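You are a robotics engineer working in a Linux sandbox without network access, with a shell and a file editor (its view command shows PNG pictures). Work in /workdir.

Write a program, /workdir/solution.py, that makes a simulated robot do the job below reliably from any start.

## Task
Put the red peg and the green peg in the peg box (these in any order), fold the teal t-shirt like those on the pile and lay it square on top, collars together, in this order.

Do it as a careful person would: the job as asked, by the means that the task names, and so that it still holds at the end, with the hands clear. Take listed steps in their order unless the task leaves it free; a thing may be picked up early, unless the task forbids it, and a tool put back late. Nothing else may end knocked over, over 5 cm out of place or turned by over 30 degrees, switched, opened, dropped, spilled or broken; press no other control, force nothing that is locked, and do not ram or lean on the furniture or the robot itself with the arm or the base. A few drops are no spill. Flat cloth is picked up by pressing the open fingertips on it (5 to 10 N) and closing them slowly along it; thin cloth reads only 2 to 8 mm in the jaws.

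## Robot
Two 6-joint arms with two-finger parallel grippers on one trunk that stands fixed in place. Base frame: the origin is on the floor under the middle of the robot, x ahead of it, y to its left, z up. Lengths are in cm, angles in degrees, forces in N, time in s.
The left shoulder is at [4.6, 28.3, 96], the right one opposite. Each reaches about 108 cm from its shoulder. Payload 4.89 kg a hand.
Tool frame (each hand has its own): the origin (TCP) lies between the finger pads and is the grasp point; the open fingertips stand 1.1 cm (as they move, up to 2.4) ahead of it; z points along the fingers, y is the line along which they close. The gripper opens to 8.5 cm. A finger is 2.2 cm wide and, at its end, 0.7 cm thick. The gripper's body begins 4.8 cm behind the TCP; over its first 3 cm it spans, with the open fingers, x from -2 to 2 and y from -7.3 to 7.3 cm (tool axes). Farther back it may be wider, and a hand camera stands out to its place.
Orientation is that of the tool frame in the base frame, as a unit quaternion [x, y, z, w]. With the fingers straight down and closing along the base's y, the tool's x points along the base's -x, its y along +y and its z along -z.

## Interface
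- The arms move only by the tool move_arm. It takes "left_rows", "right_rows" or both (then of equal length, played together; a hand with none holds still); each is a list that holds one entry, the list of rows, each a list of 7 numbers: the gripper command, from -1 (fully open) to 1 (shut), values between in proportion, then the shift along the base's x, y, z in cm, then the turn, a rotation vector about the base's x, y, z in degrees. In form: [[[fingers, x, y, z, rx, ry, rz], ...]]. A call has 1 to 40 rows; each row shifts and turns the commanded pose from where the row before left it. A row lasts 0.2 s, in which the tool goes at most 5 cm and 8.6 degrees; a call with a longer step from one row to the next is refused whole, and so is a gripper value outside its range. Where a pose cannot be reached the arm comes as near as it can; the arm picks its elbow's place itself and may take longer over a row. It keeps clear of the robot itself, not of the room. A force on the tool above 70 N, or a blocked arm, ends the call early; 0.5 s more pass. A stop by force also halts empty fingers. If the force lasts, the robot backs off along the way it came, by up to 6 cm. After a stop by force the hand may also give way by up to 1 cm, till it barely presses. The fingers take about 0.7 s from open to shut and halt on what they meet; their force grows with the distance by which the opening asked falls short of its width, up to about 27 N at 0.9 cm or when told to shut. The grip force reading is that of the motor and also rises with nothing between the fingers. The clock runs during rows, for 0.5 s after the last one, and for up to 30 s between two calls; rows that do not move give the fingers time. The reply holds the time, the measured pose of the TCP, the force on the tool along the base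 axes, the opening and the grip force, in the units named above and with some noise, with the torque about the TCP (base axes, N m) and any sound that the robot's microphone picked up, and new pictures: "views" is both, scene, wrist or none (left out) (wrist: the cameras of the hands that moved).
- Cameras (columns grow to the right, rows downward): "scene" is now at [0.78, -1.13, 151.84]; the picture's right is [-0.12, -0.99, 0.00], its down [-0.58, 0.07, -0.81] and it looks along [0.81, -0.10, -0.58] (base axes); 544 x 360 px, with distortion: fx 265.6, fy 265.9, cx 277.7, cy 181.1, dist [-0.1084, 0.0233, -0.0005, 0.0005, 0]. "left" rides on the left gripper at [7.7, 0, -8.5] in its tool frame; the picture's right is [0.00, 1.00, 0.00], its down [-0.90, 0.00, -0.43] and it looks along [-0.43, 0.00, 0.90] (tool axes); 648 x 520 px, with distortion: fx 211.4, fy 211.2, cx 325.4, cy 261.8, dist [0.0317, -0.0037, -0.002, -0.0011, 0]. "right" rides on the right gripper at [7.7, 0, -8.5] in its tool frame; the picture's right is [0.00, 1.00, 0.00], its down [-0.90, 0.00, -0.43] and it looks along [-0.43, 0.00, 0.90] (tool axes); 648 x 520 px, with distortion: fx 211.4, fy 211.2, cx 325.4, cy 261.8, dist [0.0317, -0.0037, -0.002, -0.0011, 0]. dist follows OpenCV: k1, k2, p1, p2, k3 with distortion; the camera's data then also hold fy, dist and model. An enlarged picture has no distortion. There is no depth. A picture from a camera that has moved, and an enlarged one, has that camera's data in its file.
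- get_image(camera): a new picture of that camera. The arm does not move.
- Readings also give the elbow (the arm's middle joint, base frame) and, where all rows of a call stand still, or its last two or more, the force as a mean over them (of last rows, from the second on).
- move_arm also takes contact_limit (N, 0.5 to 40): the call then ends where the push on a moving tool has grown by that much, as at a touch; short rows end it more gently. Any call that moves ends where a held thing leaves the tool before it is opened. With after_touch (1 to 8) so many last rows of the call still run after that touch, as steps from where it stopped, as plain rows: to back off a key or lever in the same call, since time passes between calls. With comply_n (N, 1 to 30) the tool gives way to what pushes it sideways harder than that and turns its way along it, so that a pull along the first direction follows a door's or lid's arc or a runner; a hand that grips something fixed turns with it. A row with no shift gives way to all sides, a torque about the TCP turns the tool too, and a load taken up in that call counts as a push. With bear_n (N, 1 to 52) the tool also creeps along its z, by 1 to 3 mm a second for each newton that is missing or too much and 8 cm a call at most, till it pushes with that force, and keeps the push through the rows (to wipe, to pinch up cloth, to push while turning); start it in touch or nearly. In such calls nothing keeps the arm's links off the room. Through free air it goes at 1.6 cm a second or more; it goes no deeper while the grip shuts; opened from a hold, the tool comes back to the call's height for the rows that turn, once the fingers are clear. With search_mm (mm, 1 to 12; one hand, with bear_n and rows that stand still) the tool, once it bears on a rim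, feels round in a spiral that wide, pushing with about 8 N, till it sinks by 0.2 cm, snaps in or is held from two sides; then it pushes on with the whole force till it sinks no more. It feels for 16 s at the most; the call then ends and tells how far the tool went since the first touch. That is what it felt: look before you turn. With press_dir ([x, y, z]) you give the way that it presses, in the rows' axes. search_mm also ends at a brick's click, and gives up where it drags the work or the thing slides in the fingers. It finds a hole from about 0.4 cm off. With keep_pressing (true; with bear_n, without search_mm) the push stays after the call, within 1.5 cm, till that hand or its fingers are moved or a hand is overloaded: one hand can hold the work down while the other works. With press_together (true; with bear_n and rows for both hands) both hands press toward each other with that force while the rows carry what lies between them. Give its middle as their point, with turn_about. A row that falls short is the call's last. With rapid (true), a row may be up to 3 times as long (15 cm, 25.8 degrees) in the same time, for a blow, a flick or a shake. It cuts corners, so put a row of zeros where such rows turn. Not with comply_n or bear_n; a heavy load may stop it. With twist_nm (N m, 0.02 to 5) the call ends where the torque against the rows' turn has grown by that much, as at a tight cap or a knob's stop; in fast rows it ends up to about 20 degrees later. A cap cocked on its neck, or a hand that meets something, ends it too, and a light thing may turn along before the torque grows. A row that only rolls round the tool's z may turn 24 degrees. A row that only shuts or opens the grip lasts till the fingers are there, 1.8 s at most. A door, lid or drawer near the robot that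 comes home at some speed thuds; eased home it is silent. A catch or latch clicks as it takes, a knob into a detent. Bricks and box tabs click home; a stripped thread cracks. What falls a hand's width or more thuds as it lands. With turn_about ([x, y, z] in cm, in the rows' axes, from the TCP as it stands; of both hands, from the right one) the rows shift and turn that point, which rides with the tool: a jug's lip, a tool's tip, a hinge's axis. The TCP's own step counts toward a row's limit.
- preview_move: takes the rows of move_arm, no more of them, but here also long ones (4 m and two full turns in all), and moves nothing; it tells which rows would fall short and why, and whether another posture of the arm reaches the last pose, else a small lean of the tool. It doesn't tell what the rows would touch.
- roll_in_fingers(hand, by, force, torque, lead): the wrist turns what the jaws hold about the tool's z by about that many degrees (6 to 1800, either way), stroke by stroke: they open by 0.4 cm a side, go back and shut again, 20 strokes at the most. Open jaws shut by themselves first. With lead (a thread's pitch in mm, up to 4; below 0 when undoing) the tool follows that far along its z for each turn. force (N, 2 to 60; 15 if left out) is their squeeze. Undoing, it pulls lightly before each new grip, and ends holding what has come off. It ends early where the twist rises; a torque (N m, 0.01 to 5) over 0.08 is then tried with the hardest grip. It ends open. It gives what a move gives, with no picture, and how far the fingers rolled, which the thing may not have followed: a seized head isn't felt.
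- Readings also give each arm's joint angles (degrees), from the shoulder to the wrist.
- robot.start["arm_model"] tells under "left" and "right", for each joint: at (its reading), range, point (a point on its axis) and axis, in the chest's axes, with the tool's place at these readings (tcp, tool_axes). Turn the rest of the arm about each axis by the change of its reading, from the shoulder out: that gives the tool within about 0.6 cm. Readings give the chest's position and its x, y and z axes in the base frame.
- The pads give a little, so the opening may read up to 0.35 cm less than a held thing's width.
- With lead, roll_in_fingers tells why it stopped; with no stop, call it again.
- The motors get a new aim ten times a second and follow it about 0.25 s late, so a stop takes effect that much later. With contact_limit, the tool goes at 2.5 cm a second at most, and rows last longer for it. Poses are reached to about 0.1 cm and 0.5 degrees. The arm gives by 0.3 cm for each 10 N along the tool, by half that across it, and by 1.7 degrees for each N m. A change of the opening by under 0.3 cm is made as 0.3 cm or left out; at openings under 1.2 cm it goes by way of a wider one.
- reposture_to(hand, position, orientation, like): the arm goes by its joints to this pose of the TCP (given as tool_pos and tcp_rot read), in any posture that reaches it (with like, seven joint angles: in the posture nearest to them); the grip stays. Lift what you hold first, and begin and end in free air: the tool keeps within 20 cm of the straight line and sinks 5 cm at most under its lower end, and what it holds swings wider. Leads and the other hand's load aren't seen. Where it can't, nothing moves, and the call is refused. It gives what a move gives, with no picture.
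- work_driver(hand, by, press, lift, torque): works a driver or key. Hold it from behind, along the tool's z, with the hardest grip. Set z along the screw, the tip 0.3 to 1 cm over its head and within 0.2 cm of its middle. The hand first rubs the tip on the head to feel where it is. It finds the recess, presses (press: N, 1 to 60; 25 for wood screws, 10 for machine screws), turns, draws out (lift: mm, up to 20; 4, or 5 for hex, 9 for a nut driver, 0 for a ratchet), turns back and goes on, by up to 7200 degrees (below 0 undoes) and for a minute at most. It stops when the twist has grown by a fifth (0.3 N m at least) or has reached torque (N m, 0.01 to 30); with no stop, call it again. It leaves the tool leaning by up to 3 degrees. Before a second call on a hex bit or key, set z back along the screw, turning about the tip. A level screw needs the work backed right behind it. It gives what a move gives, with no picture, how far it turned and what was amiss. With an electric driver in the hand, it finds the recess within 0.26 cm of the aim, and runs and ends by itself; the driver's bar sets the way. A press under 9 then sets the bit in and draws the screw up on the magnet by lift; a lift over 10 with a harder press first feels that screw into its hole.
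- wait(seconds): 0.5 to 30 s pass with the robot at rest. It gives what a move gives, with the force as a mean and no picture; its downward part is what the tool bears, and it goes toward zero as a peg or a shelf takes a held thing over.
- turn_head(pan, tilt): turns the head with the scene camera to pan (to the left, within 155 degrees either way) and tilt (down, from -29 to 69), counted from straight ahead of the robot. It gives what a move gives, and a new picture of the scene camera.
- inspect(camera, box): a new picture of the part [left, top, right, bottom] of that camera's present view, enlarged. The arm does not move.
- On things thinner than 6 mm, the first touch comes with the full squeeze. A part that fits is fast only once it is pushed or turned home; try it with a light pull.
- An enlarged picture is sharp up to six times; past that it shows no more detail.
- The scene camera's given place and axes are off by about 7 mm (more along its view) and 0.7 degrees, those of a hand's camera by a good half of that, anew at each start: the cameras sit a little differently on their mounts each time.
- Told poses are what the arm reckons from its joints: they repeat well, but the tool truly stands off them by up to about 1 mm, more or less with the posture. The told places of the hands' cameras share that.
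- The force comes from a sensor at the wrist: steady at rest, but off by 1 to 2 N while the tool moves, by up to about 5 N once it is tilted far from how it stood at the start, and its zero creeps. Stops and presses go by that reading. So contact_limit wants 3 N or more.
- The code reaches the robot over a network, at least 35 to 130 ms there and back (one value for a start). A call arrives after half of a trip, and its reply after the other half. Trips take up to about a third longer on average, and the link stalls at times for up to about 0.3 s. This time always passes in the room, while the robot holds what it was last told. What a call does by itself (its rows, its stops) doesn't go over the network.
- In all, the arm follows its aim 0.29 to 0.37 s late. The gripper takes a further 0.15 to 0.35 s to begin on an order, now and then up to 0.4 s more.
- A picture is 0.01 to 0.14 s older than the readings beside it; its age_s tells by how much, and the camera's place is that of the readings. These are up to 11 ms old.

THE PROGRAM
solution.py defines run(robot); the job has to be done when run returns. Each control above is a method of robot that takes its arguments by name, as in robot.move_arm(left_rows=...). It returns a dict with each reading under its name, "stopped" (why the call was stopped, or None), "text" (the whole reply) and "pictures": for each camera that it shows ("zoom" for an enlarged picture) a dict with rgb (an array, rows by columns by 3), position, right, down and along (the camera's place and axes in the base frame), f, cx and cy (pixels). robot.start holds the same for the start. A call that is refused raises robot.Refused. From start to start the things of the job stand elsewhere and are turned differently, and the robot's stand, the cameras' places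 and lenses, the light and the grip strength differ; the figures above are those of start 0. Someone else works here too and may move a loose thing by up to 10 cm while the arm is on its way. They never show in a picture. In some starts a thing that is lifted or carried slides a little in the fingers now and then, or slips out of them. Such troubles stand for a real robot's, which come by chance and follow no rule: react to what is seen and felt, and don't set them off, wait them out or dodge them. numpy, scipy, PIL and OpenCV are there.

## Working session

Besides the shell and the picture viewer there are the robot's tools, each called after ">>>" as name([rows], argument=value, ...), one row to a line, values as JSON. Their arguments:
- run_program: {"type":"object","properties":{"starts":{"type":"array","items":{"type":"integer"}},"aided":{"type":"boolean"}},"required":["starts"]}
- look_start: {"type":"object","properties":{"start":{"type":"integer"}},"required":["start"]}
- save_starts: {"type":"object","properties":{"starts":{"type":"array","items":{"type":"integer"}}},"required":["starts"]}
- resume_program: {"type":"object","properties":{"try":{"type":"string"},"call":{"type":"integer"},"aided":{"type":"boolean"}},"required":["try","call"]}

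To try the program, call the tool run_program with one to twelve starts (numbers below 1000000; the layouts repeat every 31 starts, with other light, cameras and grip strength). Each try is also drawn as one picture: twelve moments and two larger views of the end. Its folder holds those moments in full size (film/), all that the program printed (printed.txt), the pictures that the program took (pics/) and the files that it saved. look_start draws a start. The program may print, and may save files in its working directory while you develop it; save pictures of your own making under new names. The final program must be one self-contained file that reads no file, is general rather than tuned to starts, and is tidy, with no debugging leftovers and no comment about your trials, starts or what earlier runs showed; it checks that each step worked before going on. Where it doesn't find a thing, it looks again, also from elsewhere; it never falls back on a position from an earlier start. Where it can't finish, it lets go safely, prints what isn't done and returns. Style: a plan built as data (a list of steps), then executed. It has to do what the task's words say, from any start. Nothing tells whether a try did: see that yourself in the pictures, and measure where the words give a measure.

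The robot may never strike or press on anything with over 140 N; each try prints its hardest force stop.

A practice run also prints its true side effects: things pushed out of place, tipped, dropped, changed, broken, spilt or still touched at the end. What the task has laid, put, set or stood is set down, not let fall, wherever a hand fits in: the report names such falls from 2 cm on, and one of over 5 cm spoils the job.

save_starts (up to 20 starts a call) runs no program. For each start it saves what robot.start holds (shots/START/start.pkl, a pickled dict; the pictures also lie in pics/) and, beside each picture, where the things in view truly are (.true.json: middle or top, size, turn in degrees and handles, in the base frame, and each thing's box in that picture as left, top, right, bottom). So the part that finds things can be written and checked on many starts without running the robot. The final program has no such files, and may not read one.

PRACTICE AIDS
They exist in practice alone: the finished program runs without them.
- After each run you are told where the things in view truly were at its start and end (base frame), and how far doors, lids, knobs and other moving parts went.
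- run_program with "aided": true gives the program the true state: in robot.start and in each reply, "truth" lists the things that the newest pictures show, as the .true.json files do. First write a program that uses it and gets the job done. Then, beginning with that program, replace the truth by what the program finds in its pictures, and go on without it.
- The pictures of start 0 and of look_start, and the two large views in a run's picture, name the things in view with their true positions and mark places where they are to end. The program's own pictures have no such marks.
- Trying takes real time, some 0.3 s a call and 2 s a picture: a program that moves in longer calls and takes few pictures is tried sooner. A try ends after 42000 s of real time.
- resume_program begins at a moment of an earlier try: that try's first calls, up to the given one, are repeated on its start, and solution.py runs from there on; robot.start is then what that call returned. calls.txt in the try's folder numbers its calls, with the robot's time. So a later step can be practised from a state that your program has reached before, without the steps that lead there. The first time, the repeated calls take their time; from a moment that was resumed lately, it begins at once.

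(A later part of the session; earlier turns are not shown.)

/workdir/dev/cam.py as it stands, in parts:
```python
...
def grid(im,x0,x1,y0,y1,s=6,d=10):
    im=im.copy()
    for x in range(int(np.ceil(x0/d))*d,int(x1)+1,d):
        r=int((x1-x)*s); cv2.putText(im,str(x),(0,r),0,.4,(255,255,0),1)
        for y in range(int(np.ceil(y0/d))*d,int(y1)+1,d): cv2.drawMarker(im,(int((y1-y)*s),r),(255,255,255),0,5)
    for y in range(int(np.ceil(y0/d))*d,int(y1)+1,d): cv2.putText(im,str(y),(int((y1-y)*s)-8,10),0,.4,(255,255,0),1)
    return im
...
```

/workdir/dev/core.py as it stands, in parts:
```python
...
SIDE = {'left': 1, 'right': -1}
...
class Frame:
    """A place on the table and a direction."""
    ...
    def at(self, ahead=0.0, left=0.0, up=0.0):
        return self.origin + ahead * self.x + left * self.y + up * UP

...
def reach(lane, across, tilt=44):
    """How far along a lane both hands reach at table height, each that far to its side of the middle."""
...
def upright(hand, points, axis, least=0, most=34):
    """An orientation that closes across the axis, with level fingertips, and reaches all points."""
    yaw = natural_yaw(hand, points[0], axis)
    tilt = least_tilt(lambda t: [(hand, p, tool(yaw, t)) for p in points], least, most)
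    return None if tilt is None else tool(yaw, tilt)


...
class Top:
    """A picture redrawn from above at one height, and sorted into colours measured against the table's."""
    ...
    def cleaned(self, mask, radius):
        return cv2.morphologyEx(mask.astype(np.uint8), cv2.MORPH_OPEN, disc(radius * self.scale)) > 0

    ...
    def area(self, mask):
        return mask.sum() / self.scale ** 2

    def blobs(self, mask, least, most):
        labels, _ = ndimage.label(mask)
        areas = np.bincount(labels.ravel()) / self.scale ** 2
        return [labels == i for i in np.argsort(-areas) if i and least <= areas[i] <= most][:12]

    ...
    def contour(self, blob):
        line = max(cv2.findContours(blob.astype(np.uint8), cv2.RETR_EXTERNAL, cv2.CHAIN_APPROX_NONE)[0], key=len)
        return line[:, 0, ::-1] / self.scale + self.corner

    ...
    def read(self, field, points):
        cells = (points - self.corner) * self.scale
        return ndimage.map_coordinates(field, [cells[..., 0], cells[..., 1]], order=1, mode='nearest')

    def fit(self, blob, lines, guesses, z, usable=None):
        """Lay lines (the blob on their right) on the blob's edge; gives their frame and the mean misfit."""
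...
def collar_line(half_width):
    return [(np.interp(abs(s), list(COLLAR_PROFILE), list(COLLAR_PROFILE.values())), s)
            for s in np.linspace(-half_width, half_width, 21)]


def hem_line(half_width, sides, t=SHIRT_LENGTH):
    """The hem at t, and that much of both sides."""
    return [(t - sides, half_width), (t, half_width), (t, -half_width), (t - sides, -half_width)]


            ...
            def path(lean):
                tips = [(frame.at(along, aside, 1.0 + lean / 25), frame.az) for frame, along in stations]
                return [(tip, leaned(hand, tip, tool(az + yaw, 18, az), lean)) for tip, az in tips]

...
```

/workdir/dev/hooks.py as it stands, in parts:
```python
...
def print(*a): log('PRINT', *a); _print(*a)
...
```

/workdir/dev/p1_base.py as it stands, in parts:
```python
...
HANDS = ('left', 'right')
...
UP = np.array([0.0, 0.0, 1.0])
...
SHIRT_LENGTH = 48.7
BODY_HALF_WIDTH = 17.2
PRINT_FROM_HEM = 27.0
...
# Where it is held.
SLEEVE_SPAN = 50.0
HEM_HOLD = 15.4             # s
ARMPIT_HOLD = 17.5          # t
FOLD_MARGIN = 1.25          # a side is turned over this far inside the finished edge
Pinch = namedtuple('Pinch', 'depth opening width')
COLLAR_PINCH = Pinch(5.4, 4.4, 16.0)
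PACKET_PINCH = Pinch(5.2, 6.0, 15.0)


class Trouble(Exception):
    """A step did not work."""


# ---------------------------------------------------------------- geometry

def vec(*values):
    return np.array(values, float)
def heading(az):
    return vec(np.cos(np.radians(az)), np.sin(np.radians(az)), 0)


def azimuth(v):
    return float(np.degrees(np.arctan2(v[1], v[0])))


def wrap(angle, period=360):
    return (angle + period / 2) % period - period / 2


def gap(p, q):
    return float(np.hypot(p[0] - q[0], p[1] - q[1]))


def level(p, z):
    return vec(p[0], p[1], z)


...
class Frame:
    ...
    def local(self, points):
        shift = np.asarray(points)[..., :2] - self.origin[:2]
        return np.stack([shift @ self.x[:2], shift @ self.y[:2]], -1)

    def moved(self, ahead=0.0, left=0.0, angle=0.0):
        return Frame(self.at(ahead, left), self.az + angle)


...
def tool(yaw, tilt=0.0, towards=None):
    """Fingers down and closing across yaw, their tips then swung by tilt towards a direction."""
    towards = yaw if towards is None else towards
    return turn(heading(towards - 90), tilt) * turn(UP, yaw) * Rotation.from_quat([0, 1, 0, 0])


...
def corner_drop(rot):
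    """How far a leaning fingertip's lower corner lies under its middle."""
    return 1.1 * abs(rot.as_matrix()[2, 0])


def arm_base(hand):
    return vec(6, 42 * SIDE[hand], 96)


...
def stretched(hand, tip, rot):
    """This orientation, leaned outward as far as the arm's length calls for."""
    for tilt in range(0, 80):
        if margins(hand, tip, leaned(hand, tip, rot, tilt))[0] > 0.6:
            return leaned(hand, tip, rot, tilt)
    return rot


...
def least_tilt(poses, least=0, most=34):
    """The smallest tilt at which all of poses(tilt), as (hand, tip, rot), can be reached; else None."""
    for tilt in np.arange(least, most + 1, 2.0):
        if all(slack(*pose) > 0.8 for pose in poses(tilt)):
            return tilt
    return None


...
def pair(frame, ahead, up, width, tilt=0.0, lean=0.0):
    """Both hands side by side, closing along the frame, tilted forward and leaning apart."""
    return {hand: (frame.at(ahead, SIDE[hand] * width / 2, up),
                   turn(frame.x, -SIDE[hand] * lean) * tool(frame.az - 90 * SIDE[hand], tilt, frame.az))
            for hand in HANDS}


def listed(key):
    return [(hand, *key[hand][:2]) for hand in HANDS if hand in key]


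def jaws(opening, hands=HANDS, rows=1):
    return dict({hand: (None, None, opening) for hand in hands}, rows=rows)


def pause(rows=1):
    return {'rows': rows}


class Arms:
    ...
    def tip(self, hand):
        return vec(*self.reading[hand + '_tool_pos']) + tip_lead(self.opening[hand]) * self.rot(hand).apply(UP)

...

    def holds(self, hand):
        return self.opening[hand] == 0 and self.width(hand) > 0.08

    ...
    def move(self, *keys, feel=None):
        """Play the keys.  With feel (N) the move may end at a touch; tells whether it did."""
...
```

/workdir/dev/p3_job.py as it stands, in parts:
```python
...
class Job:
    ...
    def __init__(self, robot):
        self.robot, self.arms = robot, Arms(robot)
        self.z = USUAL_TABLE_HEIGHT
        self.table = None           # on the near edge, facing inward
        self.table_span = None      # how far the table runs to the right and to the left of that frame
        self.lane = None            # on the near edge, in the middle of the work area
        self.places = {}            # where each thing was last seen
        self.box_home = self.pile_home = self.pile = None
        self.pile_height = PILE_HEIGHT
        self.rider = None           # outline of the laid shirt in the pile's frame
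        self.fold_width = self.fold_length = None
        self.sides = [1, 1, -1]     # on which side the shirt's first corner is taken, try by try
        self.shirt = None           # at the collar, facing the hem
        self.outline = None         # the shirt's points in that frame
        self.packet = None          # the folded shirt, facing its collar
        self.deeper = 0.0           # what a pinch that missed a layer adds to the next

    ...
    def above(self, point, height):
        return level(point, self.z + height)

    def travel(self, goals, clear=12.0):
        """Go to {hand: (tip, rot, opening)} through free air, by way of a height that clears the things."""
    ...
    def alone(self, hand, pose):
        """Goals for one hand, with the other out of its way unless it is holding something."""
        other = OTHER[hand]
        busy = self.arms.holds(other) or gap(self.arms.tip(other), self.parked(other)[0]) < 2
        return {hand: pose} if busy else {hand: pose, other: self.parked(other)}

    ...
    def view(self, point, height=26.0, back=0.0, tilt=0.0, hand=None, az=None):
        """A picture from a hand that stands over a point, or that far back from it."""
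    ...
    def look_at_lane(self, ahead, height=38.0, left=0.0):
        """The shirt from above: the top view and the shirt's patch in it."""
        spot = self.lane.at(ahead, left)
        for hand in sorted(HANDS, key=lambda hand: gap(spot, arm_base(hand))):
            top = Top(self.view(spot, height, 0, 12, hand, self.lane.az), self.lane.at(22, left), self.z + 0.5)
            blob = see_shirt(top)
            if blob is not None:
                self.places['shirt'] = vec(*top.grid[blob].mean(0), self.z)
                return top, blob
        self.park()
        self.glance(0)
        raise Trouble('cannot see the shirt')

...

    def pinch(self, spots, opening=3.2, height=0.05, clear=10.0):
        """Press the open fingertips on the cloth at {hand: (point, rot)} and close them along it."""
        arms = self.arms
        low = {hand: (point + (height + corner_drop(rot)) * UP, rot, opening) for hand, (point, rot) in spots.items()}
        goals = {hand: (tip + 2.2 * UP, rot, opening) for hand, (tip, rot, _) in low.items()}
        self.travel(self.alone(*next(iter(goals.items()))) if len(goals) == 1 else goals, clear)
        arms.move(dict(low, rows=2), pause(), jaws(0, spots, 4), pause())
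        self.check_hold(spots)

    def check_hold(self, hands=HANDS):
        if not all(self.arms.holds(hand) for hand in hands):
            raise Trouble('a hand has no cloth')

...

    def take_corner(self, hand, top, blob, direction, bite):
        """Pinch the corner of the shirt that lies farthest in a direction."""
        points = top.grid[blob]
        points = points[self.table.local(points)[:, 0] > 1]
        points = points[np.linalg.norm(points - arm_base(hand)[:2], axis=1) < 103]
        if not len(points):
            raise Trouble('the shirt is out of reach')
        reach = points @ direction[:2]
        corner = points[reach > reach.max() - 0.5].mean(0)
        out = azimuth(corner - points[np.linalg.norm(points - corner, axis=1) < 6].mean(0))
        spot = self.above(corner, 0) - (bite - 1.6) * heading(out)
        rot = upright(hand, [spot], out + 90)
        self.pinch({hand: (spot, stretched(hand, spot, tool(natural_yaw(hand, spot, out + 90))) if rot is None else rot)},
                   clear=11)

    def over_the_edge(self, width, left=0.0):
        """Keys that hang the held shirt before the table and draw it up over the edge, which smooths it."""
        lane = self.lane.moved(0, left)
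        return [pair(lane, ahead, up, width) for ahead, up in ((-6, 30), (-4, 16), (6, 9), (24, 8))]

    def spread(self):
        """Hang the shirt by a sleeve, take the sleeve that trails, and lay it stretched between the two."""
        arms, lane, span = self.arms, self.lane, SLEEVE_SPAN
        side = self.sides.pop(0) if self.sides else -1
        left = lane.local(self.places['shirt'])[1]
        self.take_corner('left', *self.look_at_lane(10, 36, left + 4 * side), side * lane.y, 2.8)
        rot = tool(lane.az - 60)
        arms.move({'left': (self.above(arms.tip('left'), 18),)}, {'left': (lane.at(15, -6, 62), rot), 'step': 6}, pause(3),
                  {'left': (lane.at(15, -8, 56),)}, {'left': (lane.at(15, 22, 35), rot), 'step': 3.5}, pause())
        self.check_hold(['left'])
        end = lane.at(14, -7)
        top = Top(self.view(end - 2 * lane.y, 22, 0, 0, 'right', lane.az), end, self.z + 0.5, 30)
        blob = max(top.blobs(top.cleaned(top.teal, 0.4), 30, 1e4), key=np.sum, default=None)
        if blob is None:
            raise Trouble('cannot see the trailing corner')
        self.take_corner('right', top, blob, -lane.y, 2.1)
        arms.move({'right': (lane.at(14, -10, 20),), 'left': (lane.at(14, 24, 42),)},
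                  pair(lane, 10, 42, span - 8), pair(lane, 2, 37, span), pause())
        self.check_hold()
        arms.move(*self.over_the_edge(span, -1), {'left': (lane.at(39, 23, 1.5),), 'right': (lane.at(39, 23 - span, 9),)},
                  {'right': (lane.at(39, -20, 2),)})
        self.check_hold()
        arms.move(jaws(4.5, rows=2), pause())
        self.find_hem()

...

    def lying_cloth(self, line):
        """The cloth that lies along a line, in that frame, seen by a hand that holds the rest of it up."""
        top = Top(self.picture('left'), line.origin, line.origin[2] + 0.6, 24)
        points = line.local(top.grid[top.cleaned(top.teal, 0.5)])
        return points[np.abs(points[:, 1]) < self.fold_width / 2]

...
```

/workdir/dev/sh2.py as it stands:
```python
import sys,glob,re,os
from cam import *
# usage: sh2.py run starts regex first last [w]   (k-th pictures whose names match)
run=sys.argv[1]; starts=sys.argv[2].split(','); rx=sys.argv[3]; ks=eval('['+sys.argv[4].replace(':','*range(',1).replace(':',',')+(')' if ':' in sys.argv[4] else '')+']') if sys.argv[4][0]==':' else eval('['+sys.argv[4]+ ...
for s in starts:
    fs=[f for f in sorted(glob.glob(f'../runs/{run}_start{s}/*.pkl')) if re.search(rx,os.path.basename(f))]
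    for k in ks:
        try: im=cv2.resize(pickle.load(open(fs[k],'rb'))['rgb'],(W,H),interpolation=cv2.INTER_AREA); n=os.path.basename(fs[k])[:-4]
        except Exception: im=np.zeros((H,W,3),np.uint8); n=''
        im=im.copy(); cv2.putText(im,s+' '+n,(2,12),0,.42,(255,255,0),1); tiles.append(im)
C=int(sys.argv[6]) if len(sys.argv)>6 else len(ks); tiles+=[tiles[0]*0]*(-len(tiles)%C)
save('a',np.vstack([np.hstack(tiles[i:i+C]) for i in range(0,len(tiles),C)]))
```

View /workdir/tmp/a.png

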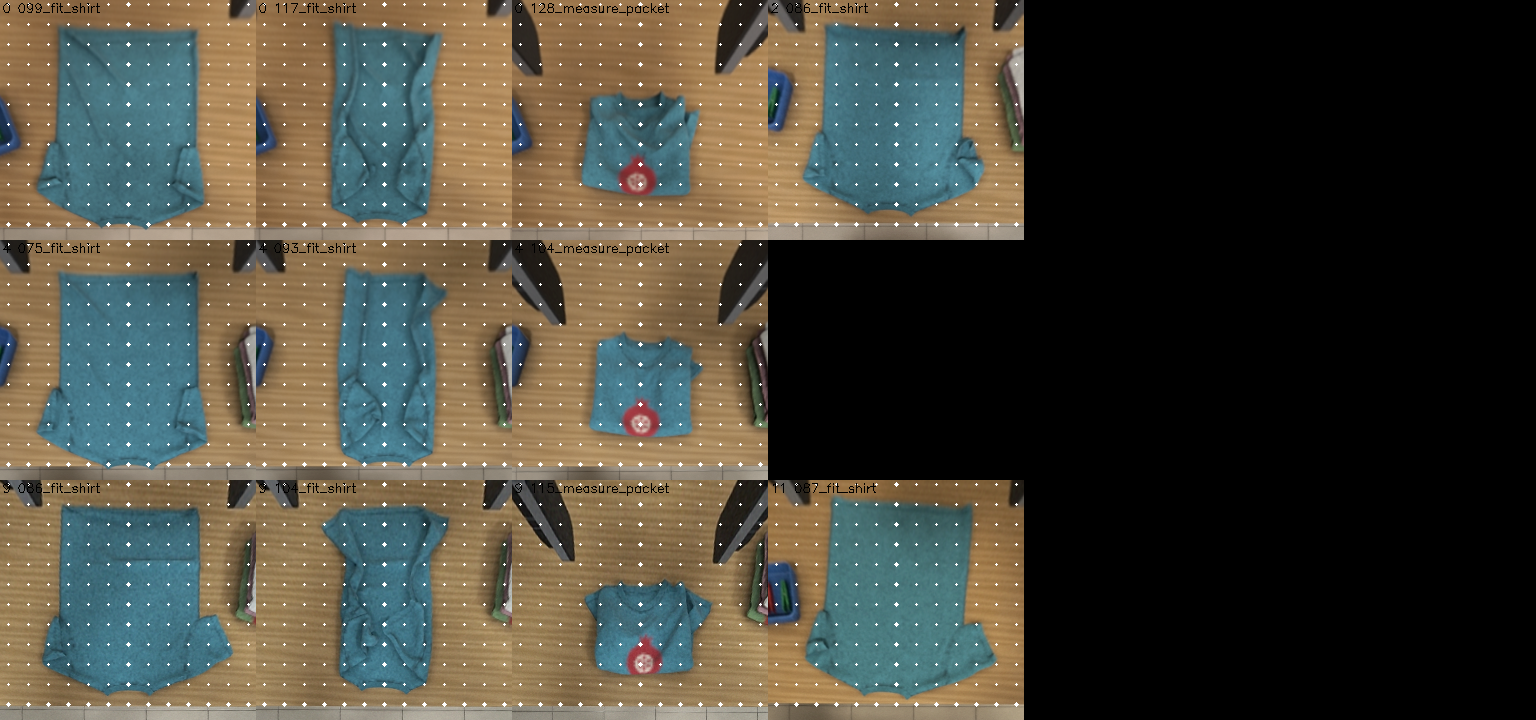

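```bash
cd /workdir/dev; rm -f ../tmp/a.png; python3 sh2.py 014 2 'fold_half|lay_collar|measure_packet|stack|lying' :0:15 320 5; grep -n -A60 'STEP fold it in half' ../runs/014_start2/log.txt | cut -c1-200
```

```text
114:STEP fold it in half call 106
115-108 fold_half.pinch n8 t196.0 r2494 l[64.2,24.4,77.1] F[0.0,0.0,8.0] o0.23 r[63.3,7.2,77.0] F[1.0,1.0,4.0] o0.44  
116-109 fold_half n11 t199.0 r2553 l[53.7,25.2,94.1] F[0.0,0.0,0.0] o0.20 r[52.9,7.4,94.2] F[0.0,1.0,-1.0] o0.44  
117-110 ZOOM [[80.7,22.8,75.1],[78.0,7.2,76.0],[58.8,9.8,82.9],[58.5,23.1,85.3]] [51.7,15.5,93.0] 94.3
118-111 PIC 111_lying_cloth left t0.0 [[80.7,22.8,75.1],[78.0,7.2,76.0],[58.7,9.8,82.9],[58.5,23.2,85.2]] [51.7,15.5,93.0] 94.3
119-112 fold_half.lay_collar n10 t202.0 r2616 l[79.0,24.0,78.8] F[-1.0,0.0,1.0] o0.20 r[78.1,6.0,78.9] F[-1.0,0.0,1.0] o0.44  
120-113 ZOOM [[80.7,22.9,75.1],[78.5,6.9,75.0],[74.1,11.9,74.4],[69.8,22.5,75.5]] [76.6,14.2,77.6] 78.9
121-114 fold_half.lay_collar n7 t204.3 r2662 l[82.5,23.7,78.3] F[-1.0,0.0,0.0] o4.00 r[81.6,5.9,78.4] F[-1.0,0.0,0.0] o4.04  
122-115 ZOOM [[83.6,23.2,75.8],[78.9,7.2,75.1],[74.5,12.0,74.5],[70.5,22.8,75.4]] [78.0,14.5,77.8] 78.7
123-117 PIC 117_measure_packet left t0.0 [[83.4,24.1,75.1],[78.9,7.1,75.5],[74.6,12.2,74.5],[72.2,23.1,75.2]] [82.8,15.8,75.8] 79.8
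124-   fit (F([75.2,15.7],1),0.84)
125-   packet (R([74.9,15.7],1,20.6x21.9),2.31)
126-PRINT (ignored) measure_packet the fold is not square
127-STEP bring the pile within reach call 117
128-119 PIC 119_track_pile right t0.0 [[83.4,24.1,75.1],[78.9,7.1,75.5],[74.6,12.2,74.5],[72.2,23.1,75.2]] [82.8,15.8,75.8] 79.8
129-   fit (F([92.5,-25.3],10),0.57)
130-   track R([92.5,-25.3],10,23.5x21.7) err [-0.5,-1.0] 1 tilt 0 z 79.2
131-121 slide_pile.touch n12 t214.4 r2724 r[92.5,-25.3,81.4] F[-0.0,-0.0,0.0] o8.03 stopped in row 8 (right hand): the force on the tool changed by as much as was asked; the commanded  
132-   touch 80.09
133-122 fetch_pile.slide_pile n21 t219.4 r2756 r[68.5,-10.0,81.0] F[4.0,-2.0,6.0] o8.12  
134-124 PIC 124_track_pile right t0.0 [[83.4,24.1,75.1],[78.9,7.1,75.5],[74.6,12.2,74.5],[72.2,23.1,75.2]] [82.8,15.8,75.8] 79.8
135-   fit (F([68.9,-10.0],-3),0.46)
136-   track R([68.9,-10.0],-3,23.5x21.7) err [-0.6,-0.5] -2 tilt 0 z 79.2
137-STEP lay the shirt on the pile call 124
138-126 stack.pinch n8 t227.3 r2865 l[82.8,24.0,77.2] F[-3.0,-0.0,11.0] o0.75 r[83.0,7.8,77.5] F[-3.0,0.0,12.0] o0.33  
139-127 stack n7 t229.5 r2913 l[70.8,24.1,89.2] F[-1.0,0.0,0.0] o0.64 r[71.1,7.3,89.0] F[0.0,1.0,-1.0] o0.29  
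140-128 ZOOM [[70.9,25.3,88.5],[71.4,6.7,83.3],[73.9,10.7,77.8],[71.0,22.8,78.0]] [71.6,15.3,88.9] 90.9
141-129 PIC 129_lying_cloth left t0.0 [[70.9,25.3,88.4],[71.4,6.7,83.3],[74.0,10.7,77.8],[71.0,22.8,78.0]] [71.6,15.3,88.9] 90.9
142-130 stack n26 t235.9 r3046 l[74.9,-2.0,84.7] F[-1.0,-0.0,1.0] o0.64 r[73.9,-18.7,84.7] F[-1.0,1.0,0.0] o0.29  
143-131 ZOOM [[75.1,-0.8,83.9],[72.0,-19.9,81.2],[65.1,-15.1,81.7],[66.2,-2.9,80.8]] [75.0,-10.7,84.5] 86.5
144-132 stack n7 t238.2 r3096 l[78.3,-2.2,84.8] F[-1.0,1.0,1.0] o4.04 r[77.4,-18.8,84.8] F[-0.0,0.0,-0.0] o4.00  
145-133 ZOOM [[79.5,-2.1,82.2],[71.7,-20.2,81.1],[64.9,-15.1,81.7],[66.2,-2.9,80.7]] [76.6,-10.4,80.4] 84.5
146-135 PIC 135_measure_packet right t0.0 [[79.4,-2.0,82.3],[71.6,-20.2,81.1],[64.9,-15.1,81.7],[66.2,-2.9,80.8]] [76.6,-10.4,80.4] 84.5
147-   fit (F([68.7,-10.8],-4),0.92)
148-   packet (R([67.5,-10.5],-4,18.4x21.9),2.43)
149-PRINT (ignored) measure_packet the fold is not square
150-PRINT lay the shirt on the pile: the shirt is not square on the pile
151-136 let_go n3 t242.4 r3126 l[45.1,52.0,107.1] F[0.0,0.0,-0.0] o4.52 r[71.3,-10.1,108.1] F[-0.0,0.0,-0.0] o4.52  
152-137 ZOOM [[79.4,-2.0,82.3],[71.6,-20.2,81.1],[64.9,-15.1,81.7],[66.2,-2.9,80.8]] [76.6,-10.4,80.4] 84.5
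153-STEP lay the shirt on the pile call 137
154-139 stack.pinch n8 t248.8 r3253 l[75.1,-2.9,83.3] F[-3.0,-2.0,11.0] o0.72 r[73.9,-18.9,83.3] F[-3.0,1.0,9.0] o0.85  
155-140 stack n7 t251.0 r3321 l[63.0,-1.8,93.0] F[-0.0,-0.0,0.0] o0.64 r[62.0,-18.5,93.2] F[-0.0,1.0,-0.0] o0.75  
156-141 ZOOM [[64.3,0.1,89.9],[62.0,-19.8,89.8],[63.9,-15.5,83.6],[65.1,-2.9,82.7]] [63.7,-10.1,91.6] 93.8
157-142 PIC 142_lying_cloth left t0.0 [[64.3,0.1,89.9],[62.0,-19.8,89.8],[63.9,-15.5,83.6],[65.1,-2.9,82.7]] [63.7,-10.1,91.6] 93.8
158-143 stack n19 t255.8 r3439 l[73.8,-1.9,84.7] F[-2.0,-1.0,1.0] o0.64 r[72.8,-18.6,84.6] F[-1.0,1.0,0.0] o0.75  
159-144 ZOOM [[75.1,0.0,81.8],[72.7,-19.9,81.2],[65.4,-14.3,81.7],[66.0,-1.3,80.8]] [74.5,-10.1,83.1] 85.5
160-145 stack n7 t258.1 r3491 l[77.3,-2.0,84.7] F[-1.0,0.0,0.0] o4.08 r[76.2,-18.8,84.7] F[-0.0,0.0,-0.0] o4.04  
161-146 ZOOM [[77.8,-0.8,80.4],[72.8,-19.6,81.0],[65.3,-14.2,81.7],[66.0,-1.3,80.8]] [77.1,-10.0,80.4] 84.5
162-148 PIC 148_measure_packet right t0.0 [[77.8,-0.8,80.5],[72.8,-19.6,81.1],[65.3,-14.2,81.7],[66.0,-1.3,80.8]] [77.1,-10.0,80.4] 84.3
163-   fit (F([67.1,-11.3],12),0.98)
164-   packet (R([67.3,-10.7],12,18.8x22.8),3.35)
165-PRINT (ignored) measure_packet the fold is not square
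166-PRINT lay the shirt on the pile: the shirt is not square on the pile
167-149 let_go n3 t262.4 r3528 l[45.0,51.9,107.2] F[0.0,0.0,-0.0] o4.52 r[71.3,-10.1,108.2] F[-0.0,0.0,-0.0] o4.52  
168-150 ZOOM [[77.8,-0.8,80.5],[72.8,-19.6,81.1],[65.3,-14.2,81.7],[66.0,-1.3,80.8]] [77.1,-10.0,80.4] 84.3
169-STEP push the pile back call 150
170-152 PIC 152_track_pile right t0.0 [[77.8,-0.8,80.5],[72.8,-19.6,81.1],[65.3,-14.2,81.7],[66.0,-1.3,80.8]] [77.1,-10.0,80.4] 84.3
171-   fit (F([69.3,-10.2],-3),0.20)
172-   track R([69.3,-10.2],-3,23.5x21.7) err [-0.7,-0.8] -3 tilt 0 z 79.2
173-154 restore_pile n19 t270.9 r3616 r[69.8,-13.2,76.4] F[-1.0,0.0,-0.0] o7.47  
174-156 PIC 156_track_pile right t0.0 [[93.1,-3.6,80.5],[91.1,-23.0,81.0],[82.9,-18.9,81.7],[81.5,-6.0,80.8]] [93.9,-12.8,80.4] 84.3
```

View /workdir/tmp/a.png

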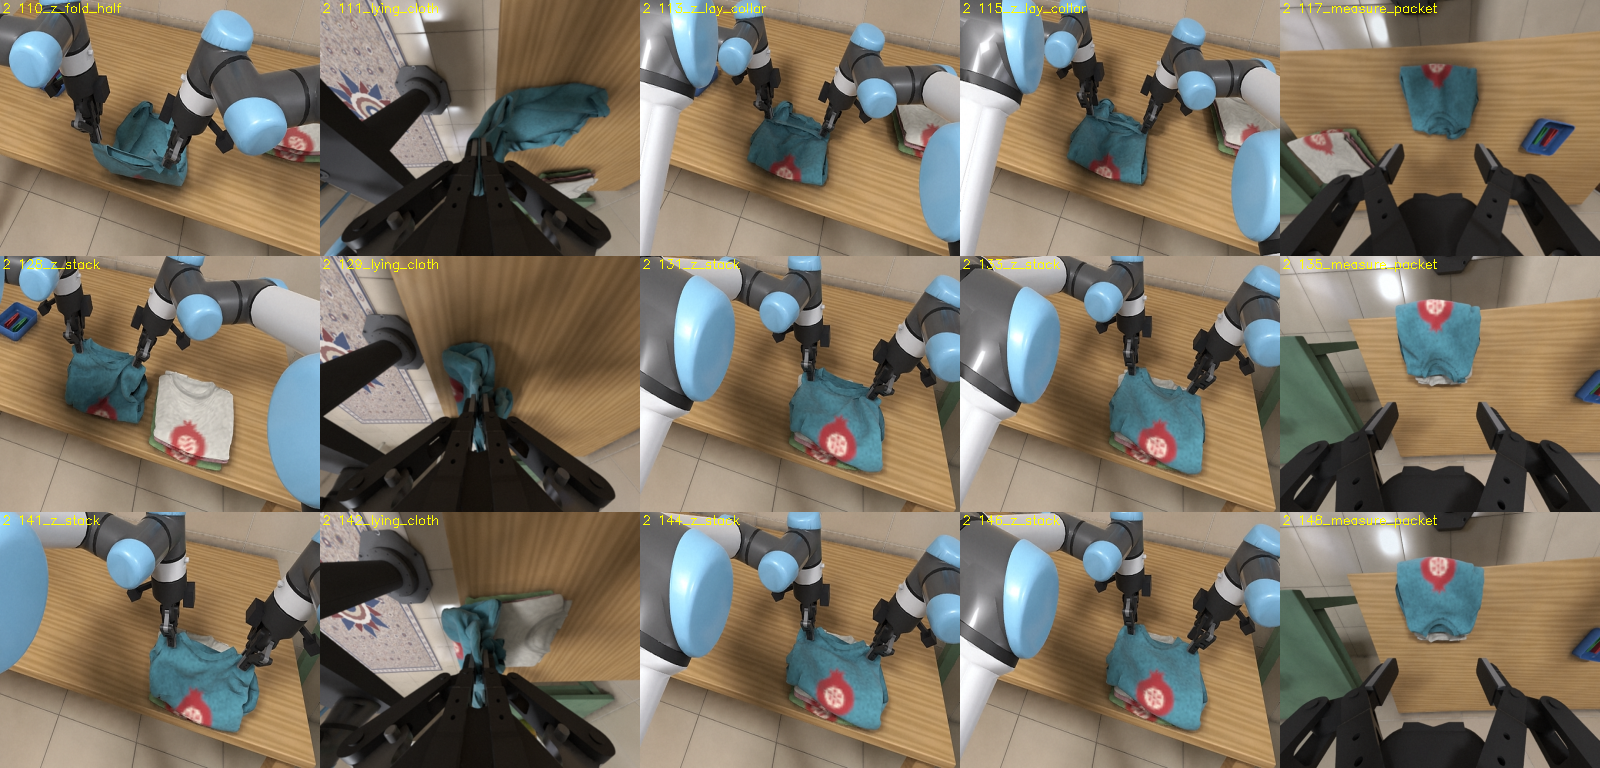

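```bash
cd /workdir/dev; for s in 0 2 5; do grep -A1 STEP ../runs/014_start$s/log.txt | grep -o 'STEP.*\| t[0-9.]* r[0-9]*' | tr '\n' ' '; echo; grep -o '[a-z_.]* n[0-9]* t[0-9.]* r[0-9]*' ../runs/014_start$s/log.txt | awk '{print $1,$3,$4}' | sed -n '1~4p' | tr '\n' ';'; echo; done; grep -l bear_n *.py old/*.py; rm -f ../tmp/a.png; python3 tv2.py 014 5,0,3,11 'find_hem' 0,1 -8 52 -36 36 5 4
```

```text
STEP look over the table call 0 STEP put the red peg in the box call 7 STEP put the green peg in the box call 25 STEP make room for folding call 56 STEP spread the shirt call 69 STEP turn it face down call 87  t159.4 r1348 STEP fold its sides in call 107 STEP push the pile back call 123 STEP put the box back call 123 STEP take the hands clear call 132 
feel_table.touch t13.4 r33;stow_peg.carry_peg t30.2 r82;stow_peg.take_peg t45.2 r136;stow_peg.carry_peg t53.2 r161;stow_peg.take_peg t69.3 r203;stow_peg.carry_peg t79.5 r239;make_room.move_box t100.2 r306;take_corner.pinch t133.2 r881;turn_over.pinch t159.4 r1348;turn_over t177.7 r1758;turn_over.slide_on t190.8 r1979;fold_in.pinch t211.1 r2235;restore_box.move_box t238.6 r2544;
STEP look over the table call 0 STEP put the red peg in the box call 7 STEP put the green peg in the box call 25 STEP make room for folding call 43 STEP spread the shirt call 56 STEP turn it face down call 74  t122.2 r1132 STEP fold its sides in call 94 STEP fold it in half call 106  t196.0 r2494 STEP bring the pile within reach call 117 STEP lay the shirt on the pile call 124  t227.3 r2865 STEP lay the shirt on the pile call 137  t248.8 r3253 STEP push the pile back call 150 STEP put the box back call 156 STEP take the hands clear call 156 
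feel_table.touch t14.3 r35;stow_peg.carry_peg t27.4 r71;stow_peg.take_peg t42.7 r123;stow_peg.carry_peg t51.7 r155;make_room.slide_pile t74.1 r234;spread t104.4 r842;turn_over t127.0 r1228;turn_over.flip t142.8 r1606;turn_over.slide_on t152.5 r1784;fold_in.flip t179.8 r2249;fold_half.lay_collar t204.3 r2662;stack t229.5 r2913;stack.pinch t248.8 r3253;let_go t262.4 r3528;
STEP look over the table call 0 STEP put the red peg in the box call 7 STEP put the green peg in the box call 25 STEP make room for folding call 56 STEP spread the shirt call 69 STEP spread the shirt call 89 STEP push the pile back call 109 STEP put the box back call 109 STEP take the hands clear call 118 
feel_table.touch t14.6 r35;stow_peg.carry_peg t28.2 r138;stow_peg.take_peg t44.0 r186;stow_peg.carry_peg t52.4 r215;stow_peg.take_peg t68.2 r262;stow_peg.carry_peg t76.8 r292;make_room.move_box t96.9 r357;take_corner.pinch t124.8 r830;let_go t142.1 r1180;spread t175.2 r1866;restore_box.move_box t196.8 r2176;
base0.py
```

View /workdir/tmp/a.png

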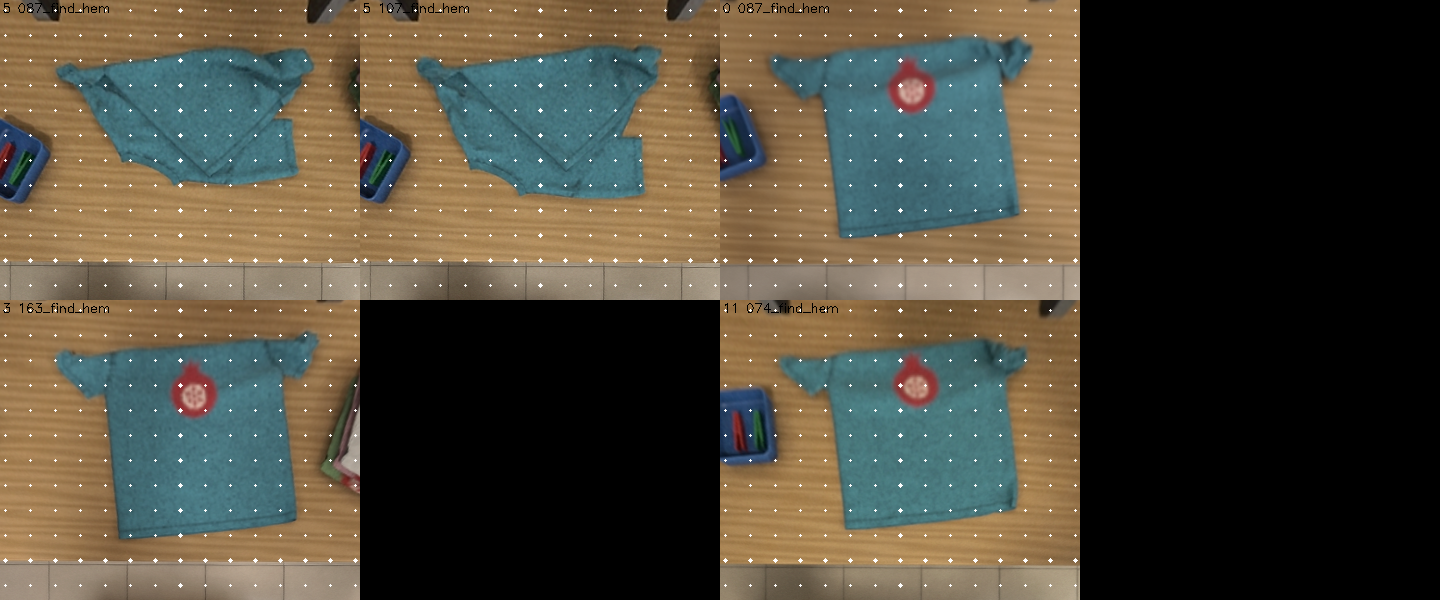

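```bash
cd /workdir/dev; cp p1_base.py p2_vision.py p3_job.py hooks.py mock.py old/ 2>/dev/null; mkdir -p old13; python3 - <<'E'
import sys; sys.path.insert(0,'.')
import core as C, numpy as np
for x0,y in ((67,-2),(67,4),(62,10),(62,-12),(57,16)):
    lane=C.Frame((x0+.5,y,74),0); out=[]
    for s,up in ((16.4,0),(3,1),(7,0)):
        for most,dev in ((34,0),(38,0),(38,12),(42,12)):
            for u in np.arange(50,20,-.5):
                if all(C.upright(h,[lane.at(u,C.SIDE[h]*s,up)],-dev*C.SIDE[h],most=most) is not None for h in C.HANDS): break
            out.append(u)
        out.append('|')
    print(x0,y,*out,'reach',C.reach(lane,15.4,40),C.reach(lane,15.4,36),C.reach(lane,4,42),C.reach(lane,4,38))
E
grep -n "bear_n" base0.py | head; grep -h "lane F" ../runs/014_start*/log.txt
```

```text
67 -2 38.5 39.5 40.0 41.0 | 33.5 34.0 35.5 36.0 | 35.0 36.0 37.0 38.0 | reach 40.7 39.7 37.2 36.2
67 4 38.0 39.0 39.5 40.5 | 32.0 33.0 34.5 35.5 | 34.0 35.0 36.0 37.0 | reach 40.2 39.2 36.2 35.2
62 10 40.5 41.5 42.5 43.5 | 34.0 34.5 36.0 37.0 | 36.0 37.0 38.5 39.0 | reach 43.2 42.2 38.7 37.7
62 -12 40.0 40.5 41.5 42.5 | 32.5 33.5 35.0 36.0 | 35.0 36.0 37.0 38.0 | reach 42.2 41.2 37.7 36.7
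57 16 43.0 44.0 45.0 46.0 | 34.5 35.5 37.5 38.0 | 37.5 38.5 40.0 40.5 | reach 45.7 44.7 40.2 39.2
42:    b.rows({h:[[g0,0,0,0,0,0,0]]*3+[[g0+(1-g0)*(i+1)/n,0,0,0,0,0,0] for i in range(n)]+[[1,0,0,0,0,0,0]]*3},bear_n=force)
   lane F([68.1,4.0],0) 36.20 (24.45,21.75)
   lane F([63.5,-4.3],-0) 40.70 (24.07,21.50)
   lane F([58.3,13.1],0) 41.70 (24.50,21.94)
   lane F([63.0,7.7],-0) 39.70 (24.37,21.75)
   lane F([57.8,-6.4],0) 45.70 (24.06,21.45)
   lane F([62.9,-0.9],-0) 42.70 (24.01,21.34)
```

```bash
cd /workdir/dev; rmdir old13; python3 - <<'E'
import re
b=open('p1_base.py').read()
b=b.replace('''SLEEVE_SPAN = 50.0
HEM_HOLD = 15.4             # s
ARMPIT_HOLD = 17.5          # t
FOLD_MARGIN = 1.25          # a side is turned over this far inside the finished edge
Pinch = namedtuple('Pinch', 'depth opening width')
COLLAR_PINCH = Pinch(5.4, 4.4, 16.0)
PACKET_PINCH = Pinch(5.2, 6.0, 15.0)
''','''SLEEVE_SPAN = 50.0
HEM_HOLD = 15.4             # s
CORNER_HOLD = 44.2          # t
SLEEVE_HOLD = 15.0          # t
FOLD_MARGIN = 1.25          # a side is turned over this far inside the finished edge
COLLAR_LEAD = 0.7           # the collar is laid this far past the hem

# A pinch at the end of folded cloth: how much it takes in, with what opening, and how far from the sides.
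Pinch = namedtuple('Pinch', 'bite opening inset')
COLLAR_PINCH = Pinch(3.1, 4.0, 1.6)
PACKET_PINCH = Pinch(3.6, 5.0, 2.4)
CLOTH_PRESS = 7.0           # N
ARM_STIFFNESS = 25.0        # N/cm
''')
b=b.replace('''    def holds(self, hand):''','''    def bearing(self, hand):
        return self.reading[hand + '_wrist_force'][2]

    def holds(self, hand):''')
open('p1_base.py','w').write(b)

j=open('p3_job.py').read()
a=j.index('    def pinch(self, spots'); z=j.index('    def check_hold')
j=j[:a]+'''    def press(self, spots, opening, clear=10.0):
        """Press the open fingertips on the cloth at {hand: (point, rot)}."""
        arms = self.arms
        low = {hand: (point + (0.05 + corner_drop(rot)) * UP, rot, opening) for hand, (point, rot) in spots.items()}
        goals = {hand: (tip + 2.2 * UP, rot, opening) for hand, (tip, rot, _) in low.items()}
        self.travel(self.alone(*next(iter(goals.items()))) if len(goals) == 1 else goals, clear)
        free = {hand: arms.bearing(hand) for hand in spots}
        arms.move(dict(low, rows=2), pause(2))
        for _ in range(2):
            lacking = {hand: CLOTH_PRESS + free[hand] - arms.bearing(hand) for hand in spots}
            if max(map(abs, lacking.values())) < 2:
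                break
            arms.move({hand: (arms.tip(hand) - np.clip(lack / ARM_STIFFNESS, -0.5, 0.3) * UP,)
                       for hand, lack in lacking.items()}, pause())

    def pinch(self, spots, opening=3.2, clear=10.0):
        """Close the pressed fingertips along the cloth.  If a hand gets nothing, all let go where they are."""
        self.press(spots, opening, clear)
        self.arms.move(jaws(0, spots, 4), pause())
        if not all(self.arms.holds(hand) for hand in spots):
            self.arms.move(jaws(opening, spots, 3), pause())
            raise Miss('a hand caught no cloth')

'''+j[z:]
a=j.index('    def spread(self)'); z=j.index('    def lying_cloth')
j=j[:a]+'''    def trail(self):
        """Hang the shirt by a corner and trail it over the table; the right hand takes its lowest corner."""
        arms, lane = self.arms, self.lane
        left = lane.local(self.places['shirt'])[1]
        self.take_corner('left', *self.look_at_lane(10, 36, left + 4 * self.first_side), self.first_side * lane.y, 2.8)
        self.first_side = -1
        rot = tool(lane.az - 60)
        arms.move({'left': (self.above(arms.tip('left'), 18),)}, {'left': (lane.at(15, -6, 62), rot), 'step': 6}, pause(3),
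                  {'left': (lane.at(15, -8, 56),)}, {'left': (lane.at(15, 22, 35), rot), 'step': 3.5}, pause())
        self.check_hold(['left'])
        end = lane.at(14, -7)
        top = Top(self.view(end - 2 * lane.y, 22, 0, 0, 'right', lane.az), end, self.z + 0.5, 30)
        blob = max(top.blobs(top.cleaned(top.teal, 0.4), 30, 1e4), key=np.sum, default=None)
        if blob is None:
            raise Trouble('cannot see the trailing corner')
        self.take_corner('right', top, blob, -lane.y, 2.1)

    def lay_stretched(self):
        """Stretch the shirt between the hands and draw it onto the table; the left hand keeps its hold."""
        arms, lane, span = self.arms, self.lane, SLEEVE_SPAN
        arms.move({'right': (lane.at(14, -10, 20),), 'left': (lane.at(14, 24, 42),)},
                  pair(lane, 10, 42, span - 8), pair(lane, 2, 37, span), pause())
        self.check_hold()
        arms.move(*self.over_the_edge(span, -1), {'left': (lane.at(39, 23, 1.5),), 'right': (lane.at(39, 23 - span, 9),)},
                  {'right': (lane.at(39, -20, 2),)})
        self.check_hold()
        arms.move(jaws(4.5, ['right'], 2), pause())

    def spread(self):
        """Lay the shirt face up between its sleeves.  Held by a sleeve and the hem, it shows the other sleeve."""
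        self.trail()
        for exchanged in (False, True):
            self.lay_stretched()
            top, blob = self.look_at_lane(9, 40)
            guesses = [Frame(point, az) for point in top.contour(blob)[::4] for az in self.lane.az + np.arange(144, 217, 6)]
            hem, misfit = top.fit(blob, [hem_line(BODY_HALF_WIDTH, 14, 0)], guesses, self.z)
            near_right = heading(self.lane.az - 135)
            corner = self.corner('right', top, blob, near_right)[0]
            if misfit < 0.45 or exchanged or abs(gap(corner, self.arms.tip('left')) - SLEEVE_SPAN - 1) > 5:
                break
            self.take_corner('right', top, blob, near_right, 2.1)
        self.arms.move(jaws(4.5, ['left'], 2), pause())
        self.shirt = hem.moved(-SHIRT_LENGTH)
        near = np.linalg.norm(top.grid - hem.at(-PRINT_FROM_HEM)[:2], axis=-1) < 7
        face_up = top.area(blob & top.red & near) > 8
        self.first_side = 1 if face_up else -1
        if misfit > 0.45 or not face_up:
            raise Trouble('the shirt does not lie flat and face up')

    def turn_over(self):
        """Take the shirt by its hem and draw it onto the table again, face down, as far as the hands can work."""
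        arms, lane, width = self.arms, self.lane, 2 * HEM_HOLD
        self.pinch(pair(self.shirt.moved(SHIRT_LENGTH, 0, 180), 0.8, 0, width))
        width += 0.5
        far = min(SHIRT_LENGTH - 0.5, reach(lane, HEM_HOLD, 40), reach(lane, 4, 42) + SHIRT_LENGTH - CORNER_HOLD - 0.5)
        tilt = least_tilt(lambda t: listed(pair(lane, far, 2.5, width, t)), most=38)
        tilt = 38 if tilt is None else tilt
        arms.move({hand: (self.above(arms.tip(hand), 8),) for hand in HANDS}, pair(lane, 14, 30, width),
                  pair(lane, 12, 50, width), dict(pair(lane, -6, 50, width), step=3), pause(2))
        self.check_hold()
        arms.move(*self.over_the_edge(width), dict(pair(lane, far - 6, 4, width, tilt), step=4),
                  dict(pair(lane, far, 2.2, width, tilt), step=2))
        self.check_hold()
        arms.move(jaws(3, rows=2), pause(), pair(lane, far, 7, width, tilt))
        self.shirt = lane.moved(far + 1 - SHIRT_LENGTH)
        if self.fit_shirt([hem_line(BODY_HALF_WIDTH, 22)]) > 0.6:
            raise Trouble('the shirt does not lie flat')

    # ------------------------------------------------------------ folding

    def fit_shirt(self, lines=None):
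        """See the face-down shirt and note its outline.  Lines are fitted to it; gives their misfit."""
        top, blob = self.look_at_lane(9, 40)
        misfit = 0.0
        if lines:
            guesses = [self.shirt.moved(ahead, left, angle) for ahead in (-2, 0, 2) for left in (-2, 0, 2) for angle in (-4, 0, 4)]
            self.shirt, misfit = top.fit(blob, lines, guesses, self.z)
        self.outline = self.shirt.local(top.grid[blob])
        t, s = np.moveaxis(self.shirt.local(top.grid), -1, 0)
        body = (t > 5) & (t < SHIRT_LENGTH - 5) & (np.abs(s) < 7) & top.seen & (self.lane.local(top.grid)[..., 0] > 1)
        if top.area(body & ~blob) > 30 or abs(wrap(self.shirt.az - self.lane.az)) > 12:
            raise Trouble('the shirt does not lie flat')
        return misfit

    def edge_at(self, side, t):
        across = side * self.outline[np.abs(self.outline[:, 0] - t) < 1.1, 1]
        return np.percentile(across, 99) if len(across) else 0.0

    def fold_in(self, side, t, edge):
        """Pinch the shirt's edge at t, carry it over the line of the side fold, lay it down and let go."""
        shirt, line = self.shirt, min(self.fold_width / 2 - FOLD_MARGIN, edge - 4.2)
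        for along in np.arange(t, t - 8, -0.5):
            spot, end = shirt.at(along, side * (edge - 0.8)), shirt.at(along, side * (2 * line - edge + 2.4), 2)
            ways = [(hand, upright(hand, [spot], shirt.az, most=36)) for hand in sorted(HANDS, key=lambda h: gap(spot, arm_base(h)))]
            ways = [(hand, rot, stretched(hand, end, rot)) for hand, rot in ways if rot is not None]
            ways = [way for way in ways if slant(way[2]) < 45]
            if ways:
                break
        else:
            raise Trouble("the shirt's side is out of reach")
        hand, rot, laying = ways[0]
        try:
            self.pinch({hand: (spot, rot)})
        except Miss:
            return
        hinge, out = level((spot + end) / 2, self.z), level((spot - end) / 2, 0)
        radius, inward = np.linalg.norm(out), -side * shirt.y
        arc = [hinge + a * out + (b * radius + 1) * UP for a, b in ((0.9, 0.55), (0.1, 0.85), (-0.6, 0.55))]
        end = self.above(end, 1.2 + corner_drop(laying))
        self.arms.move(*[{hand: (tip, rot), 'step': 4} for tip in arc], {hand: (end, laying), 'step': 3},
                       {hand: (end + 0.5 * inward, laying, 3.5), 'rows': 2}, pause(2), {hand: (end + 2 * inward, laying)})

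    def fold_hem_corners(self):
        for attempt in range(4):
            wide = [side for side in (1, -1) if self.edge_at(side, CORNER_HOLD + 1.5) > self.fold_width / 2 + 2.2]
            if not wide:
                return
            if attempt < 3:
                for side in wide:
                    self.fold_in(side, CORNER_HOLD, self.edge_at(side, CORNER_HOLD))
                self.fit_shirt()
        raise Trouble('a corner of the hem is not turned in')

    def slide_on(self):
        """Press on the shirt with both hands and slide it on, till its collar lies on the table."""
        for attempt in range(3):
            shirt = self.shirt
            distance = 1.0 - self.lane.local(shirt.origin)[0]
            if distance < 1.3 + attempt:
                return
            for t in np.arange(CORNER_HOLD - 3, 20, -1):
                rots = {hand: upright(hand, [shirt.at(t + distance, 7 * SIDE[hand])], shirt.az) for hand in HANDS}
                if all(rot is not None for rot in rots.values()):
                    break
            else:
                raise Trouble('the shirt is out of reach')
            self.press({hand: (shirt.at(t, 7 * SIDE[hand]), rot) for hand, rot in rots.items()}, 3.2)
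            self.arms.move(dict({hand: (self.arms.tip(hand) + distance * shirt.x,) for hand in HANDS}, step=1.5), pause())
            self.shirt = shirt.moved(distance)
            self.fit_shirt([hem_line(self.fold_width / 2 - 0.6, 3)])
        raise Trouble('the shirt does not slide')

    def fold_sleeves(self):
        half = self.fold_width / 2 - 0.6
        for side in (1, -1):
            self.fold_in(side, SLEEVE_HOLD, self.edge_at(side, SLEEVE_HOLD))
        for attempt in range(5):
            misfit = self.fit_shirt([collar_line(half), hem_line(half, SHIRT_LENGTH - 3)])
            edge, side, t = max((self.edge_at(side, t), side, t) for side in (1, -1) for t in np.arange(4.0, CORNER_HOLD - 6))
            if edge < half + 2.2 + 0.2 * attempt or attempt == 4:
                break
            self.fold_in(side, t, edge + 0.5)
        if misfit > 0.9:
            raise Trouble('the sides are not folded straight')

'''+j[z:]
j=j.replace('''    def take_corner(self, hand, top, blob, direction, bite):
        """Pinch the corner of the shirt that lies farthest in a direction."""
''','''    def corner(self, hand, top, blob, direction):
        """The corner of the shirt that lies farthest in a direction, within a hand's reach, and where it points."""
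''').replace('''        reach = points @ direction[:2]
        corner = points[reach > reach.max() - 0.5].mean(0)
        out = azimuth(corner - points[np.linalg.norm(points - corner, axis=1) < 6].mean(0))
''','''        extent = points @ direction[:2]
        corner = points[extent > extent.max() - 0.5].mean(0)
        return corner, azimuth(corner - points[np.linalg.norm(points - corner, axis=1) < 6].mean(0))

    def take_corner(self, hand, top, blob, direction, bite):
        corner, out = self.corner(hand, top, blob, direction)
''')
j=j.replace('''        self.sides = [1, 1, -1]     # on which side the shirt's first corner is taken, try by try
''','''        self.first_side = 1         # on which side the shirt's first corner is taken
''')
j=j.replace('''        for hand in sorted(HANDS, key=lambda hand: gap(spot, arm_base(hand))):
            top = Top(self.view(spot''','''        for hand in sorted((hand for hand in HANDS if not self.arms.holds(hand)), key=lambda hand: gap(spot, arm_base(hand))):
            top = Top(self.view(spot''')
open('p3_job.py','w').write(j)
b=open('p1_base.py').read()
b=b.replace('''    """A step did not work."""
''','''    """A step did not work."""


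class Miss(Trouble):
    """A step did not work, but left everything as it was."""
''').replace('''def arm_base(hand):''','''def slant(rot):
    """The angle between the fingers and the vertical."""
    return np.degrees(np.arccos(np.clip(-rot.as_matrix()[2, 2], -1, 1)))


def arm_base(hand):''')
open('p1_base.py','w').write(b)
E
sed -n '/def lying_cloth/,$p' p3_job.py | head -5
```

```text
    def lying_cloth(self, line):
        """The cloth that lies along a line, in that frame, seen by a hand that holds the rest of it up."""
        top = Top(self.picture('left'), line.origin, line.origin[2] + 0.6, 24)
        points = line.local(top.grid[top.cleaned(top.teal, 0.5)])
        return points[np.abs(points[:, 1]) < self.fold_width / 2]
```

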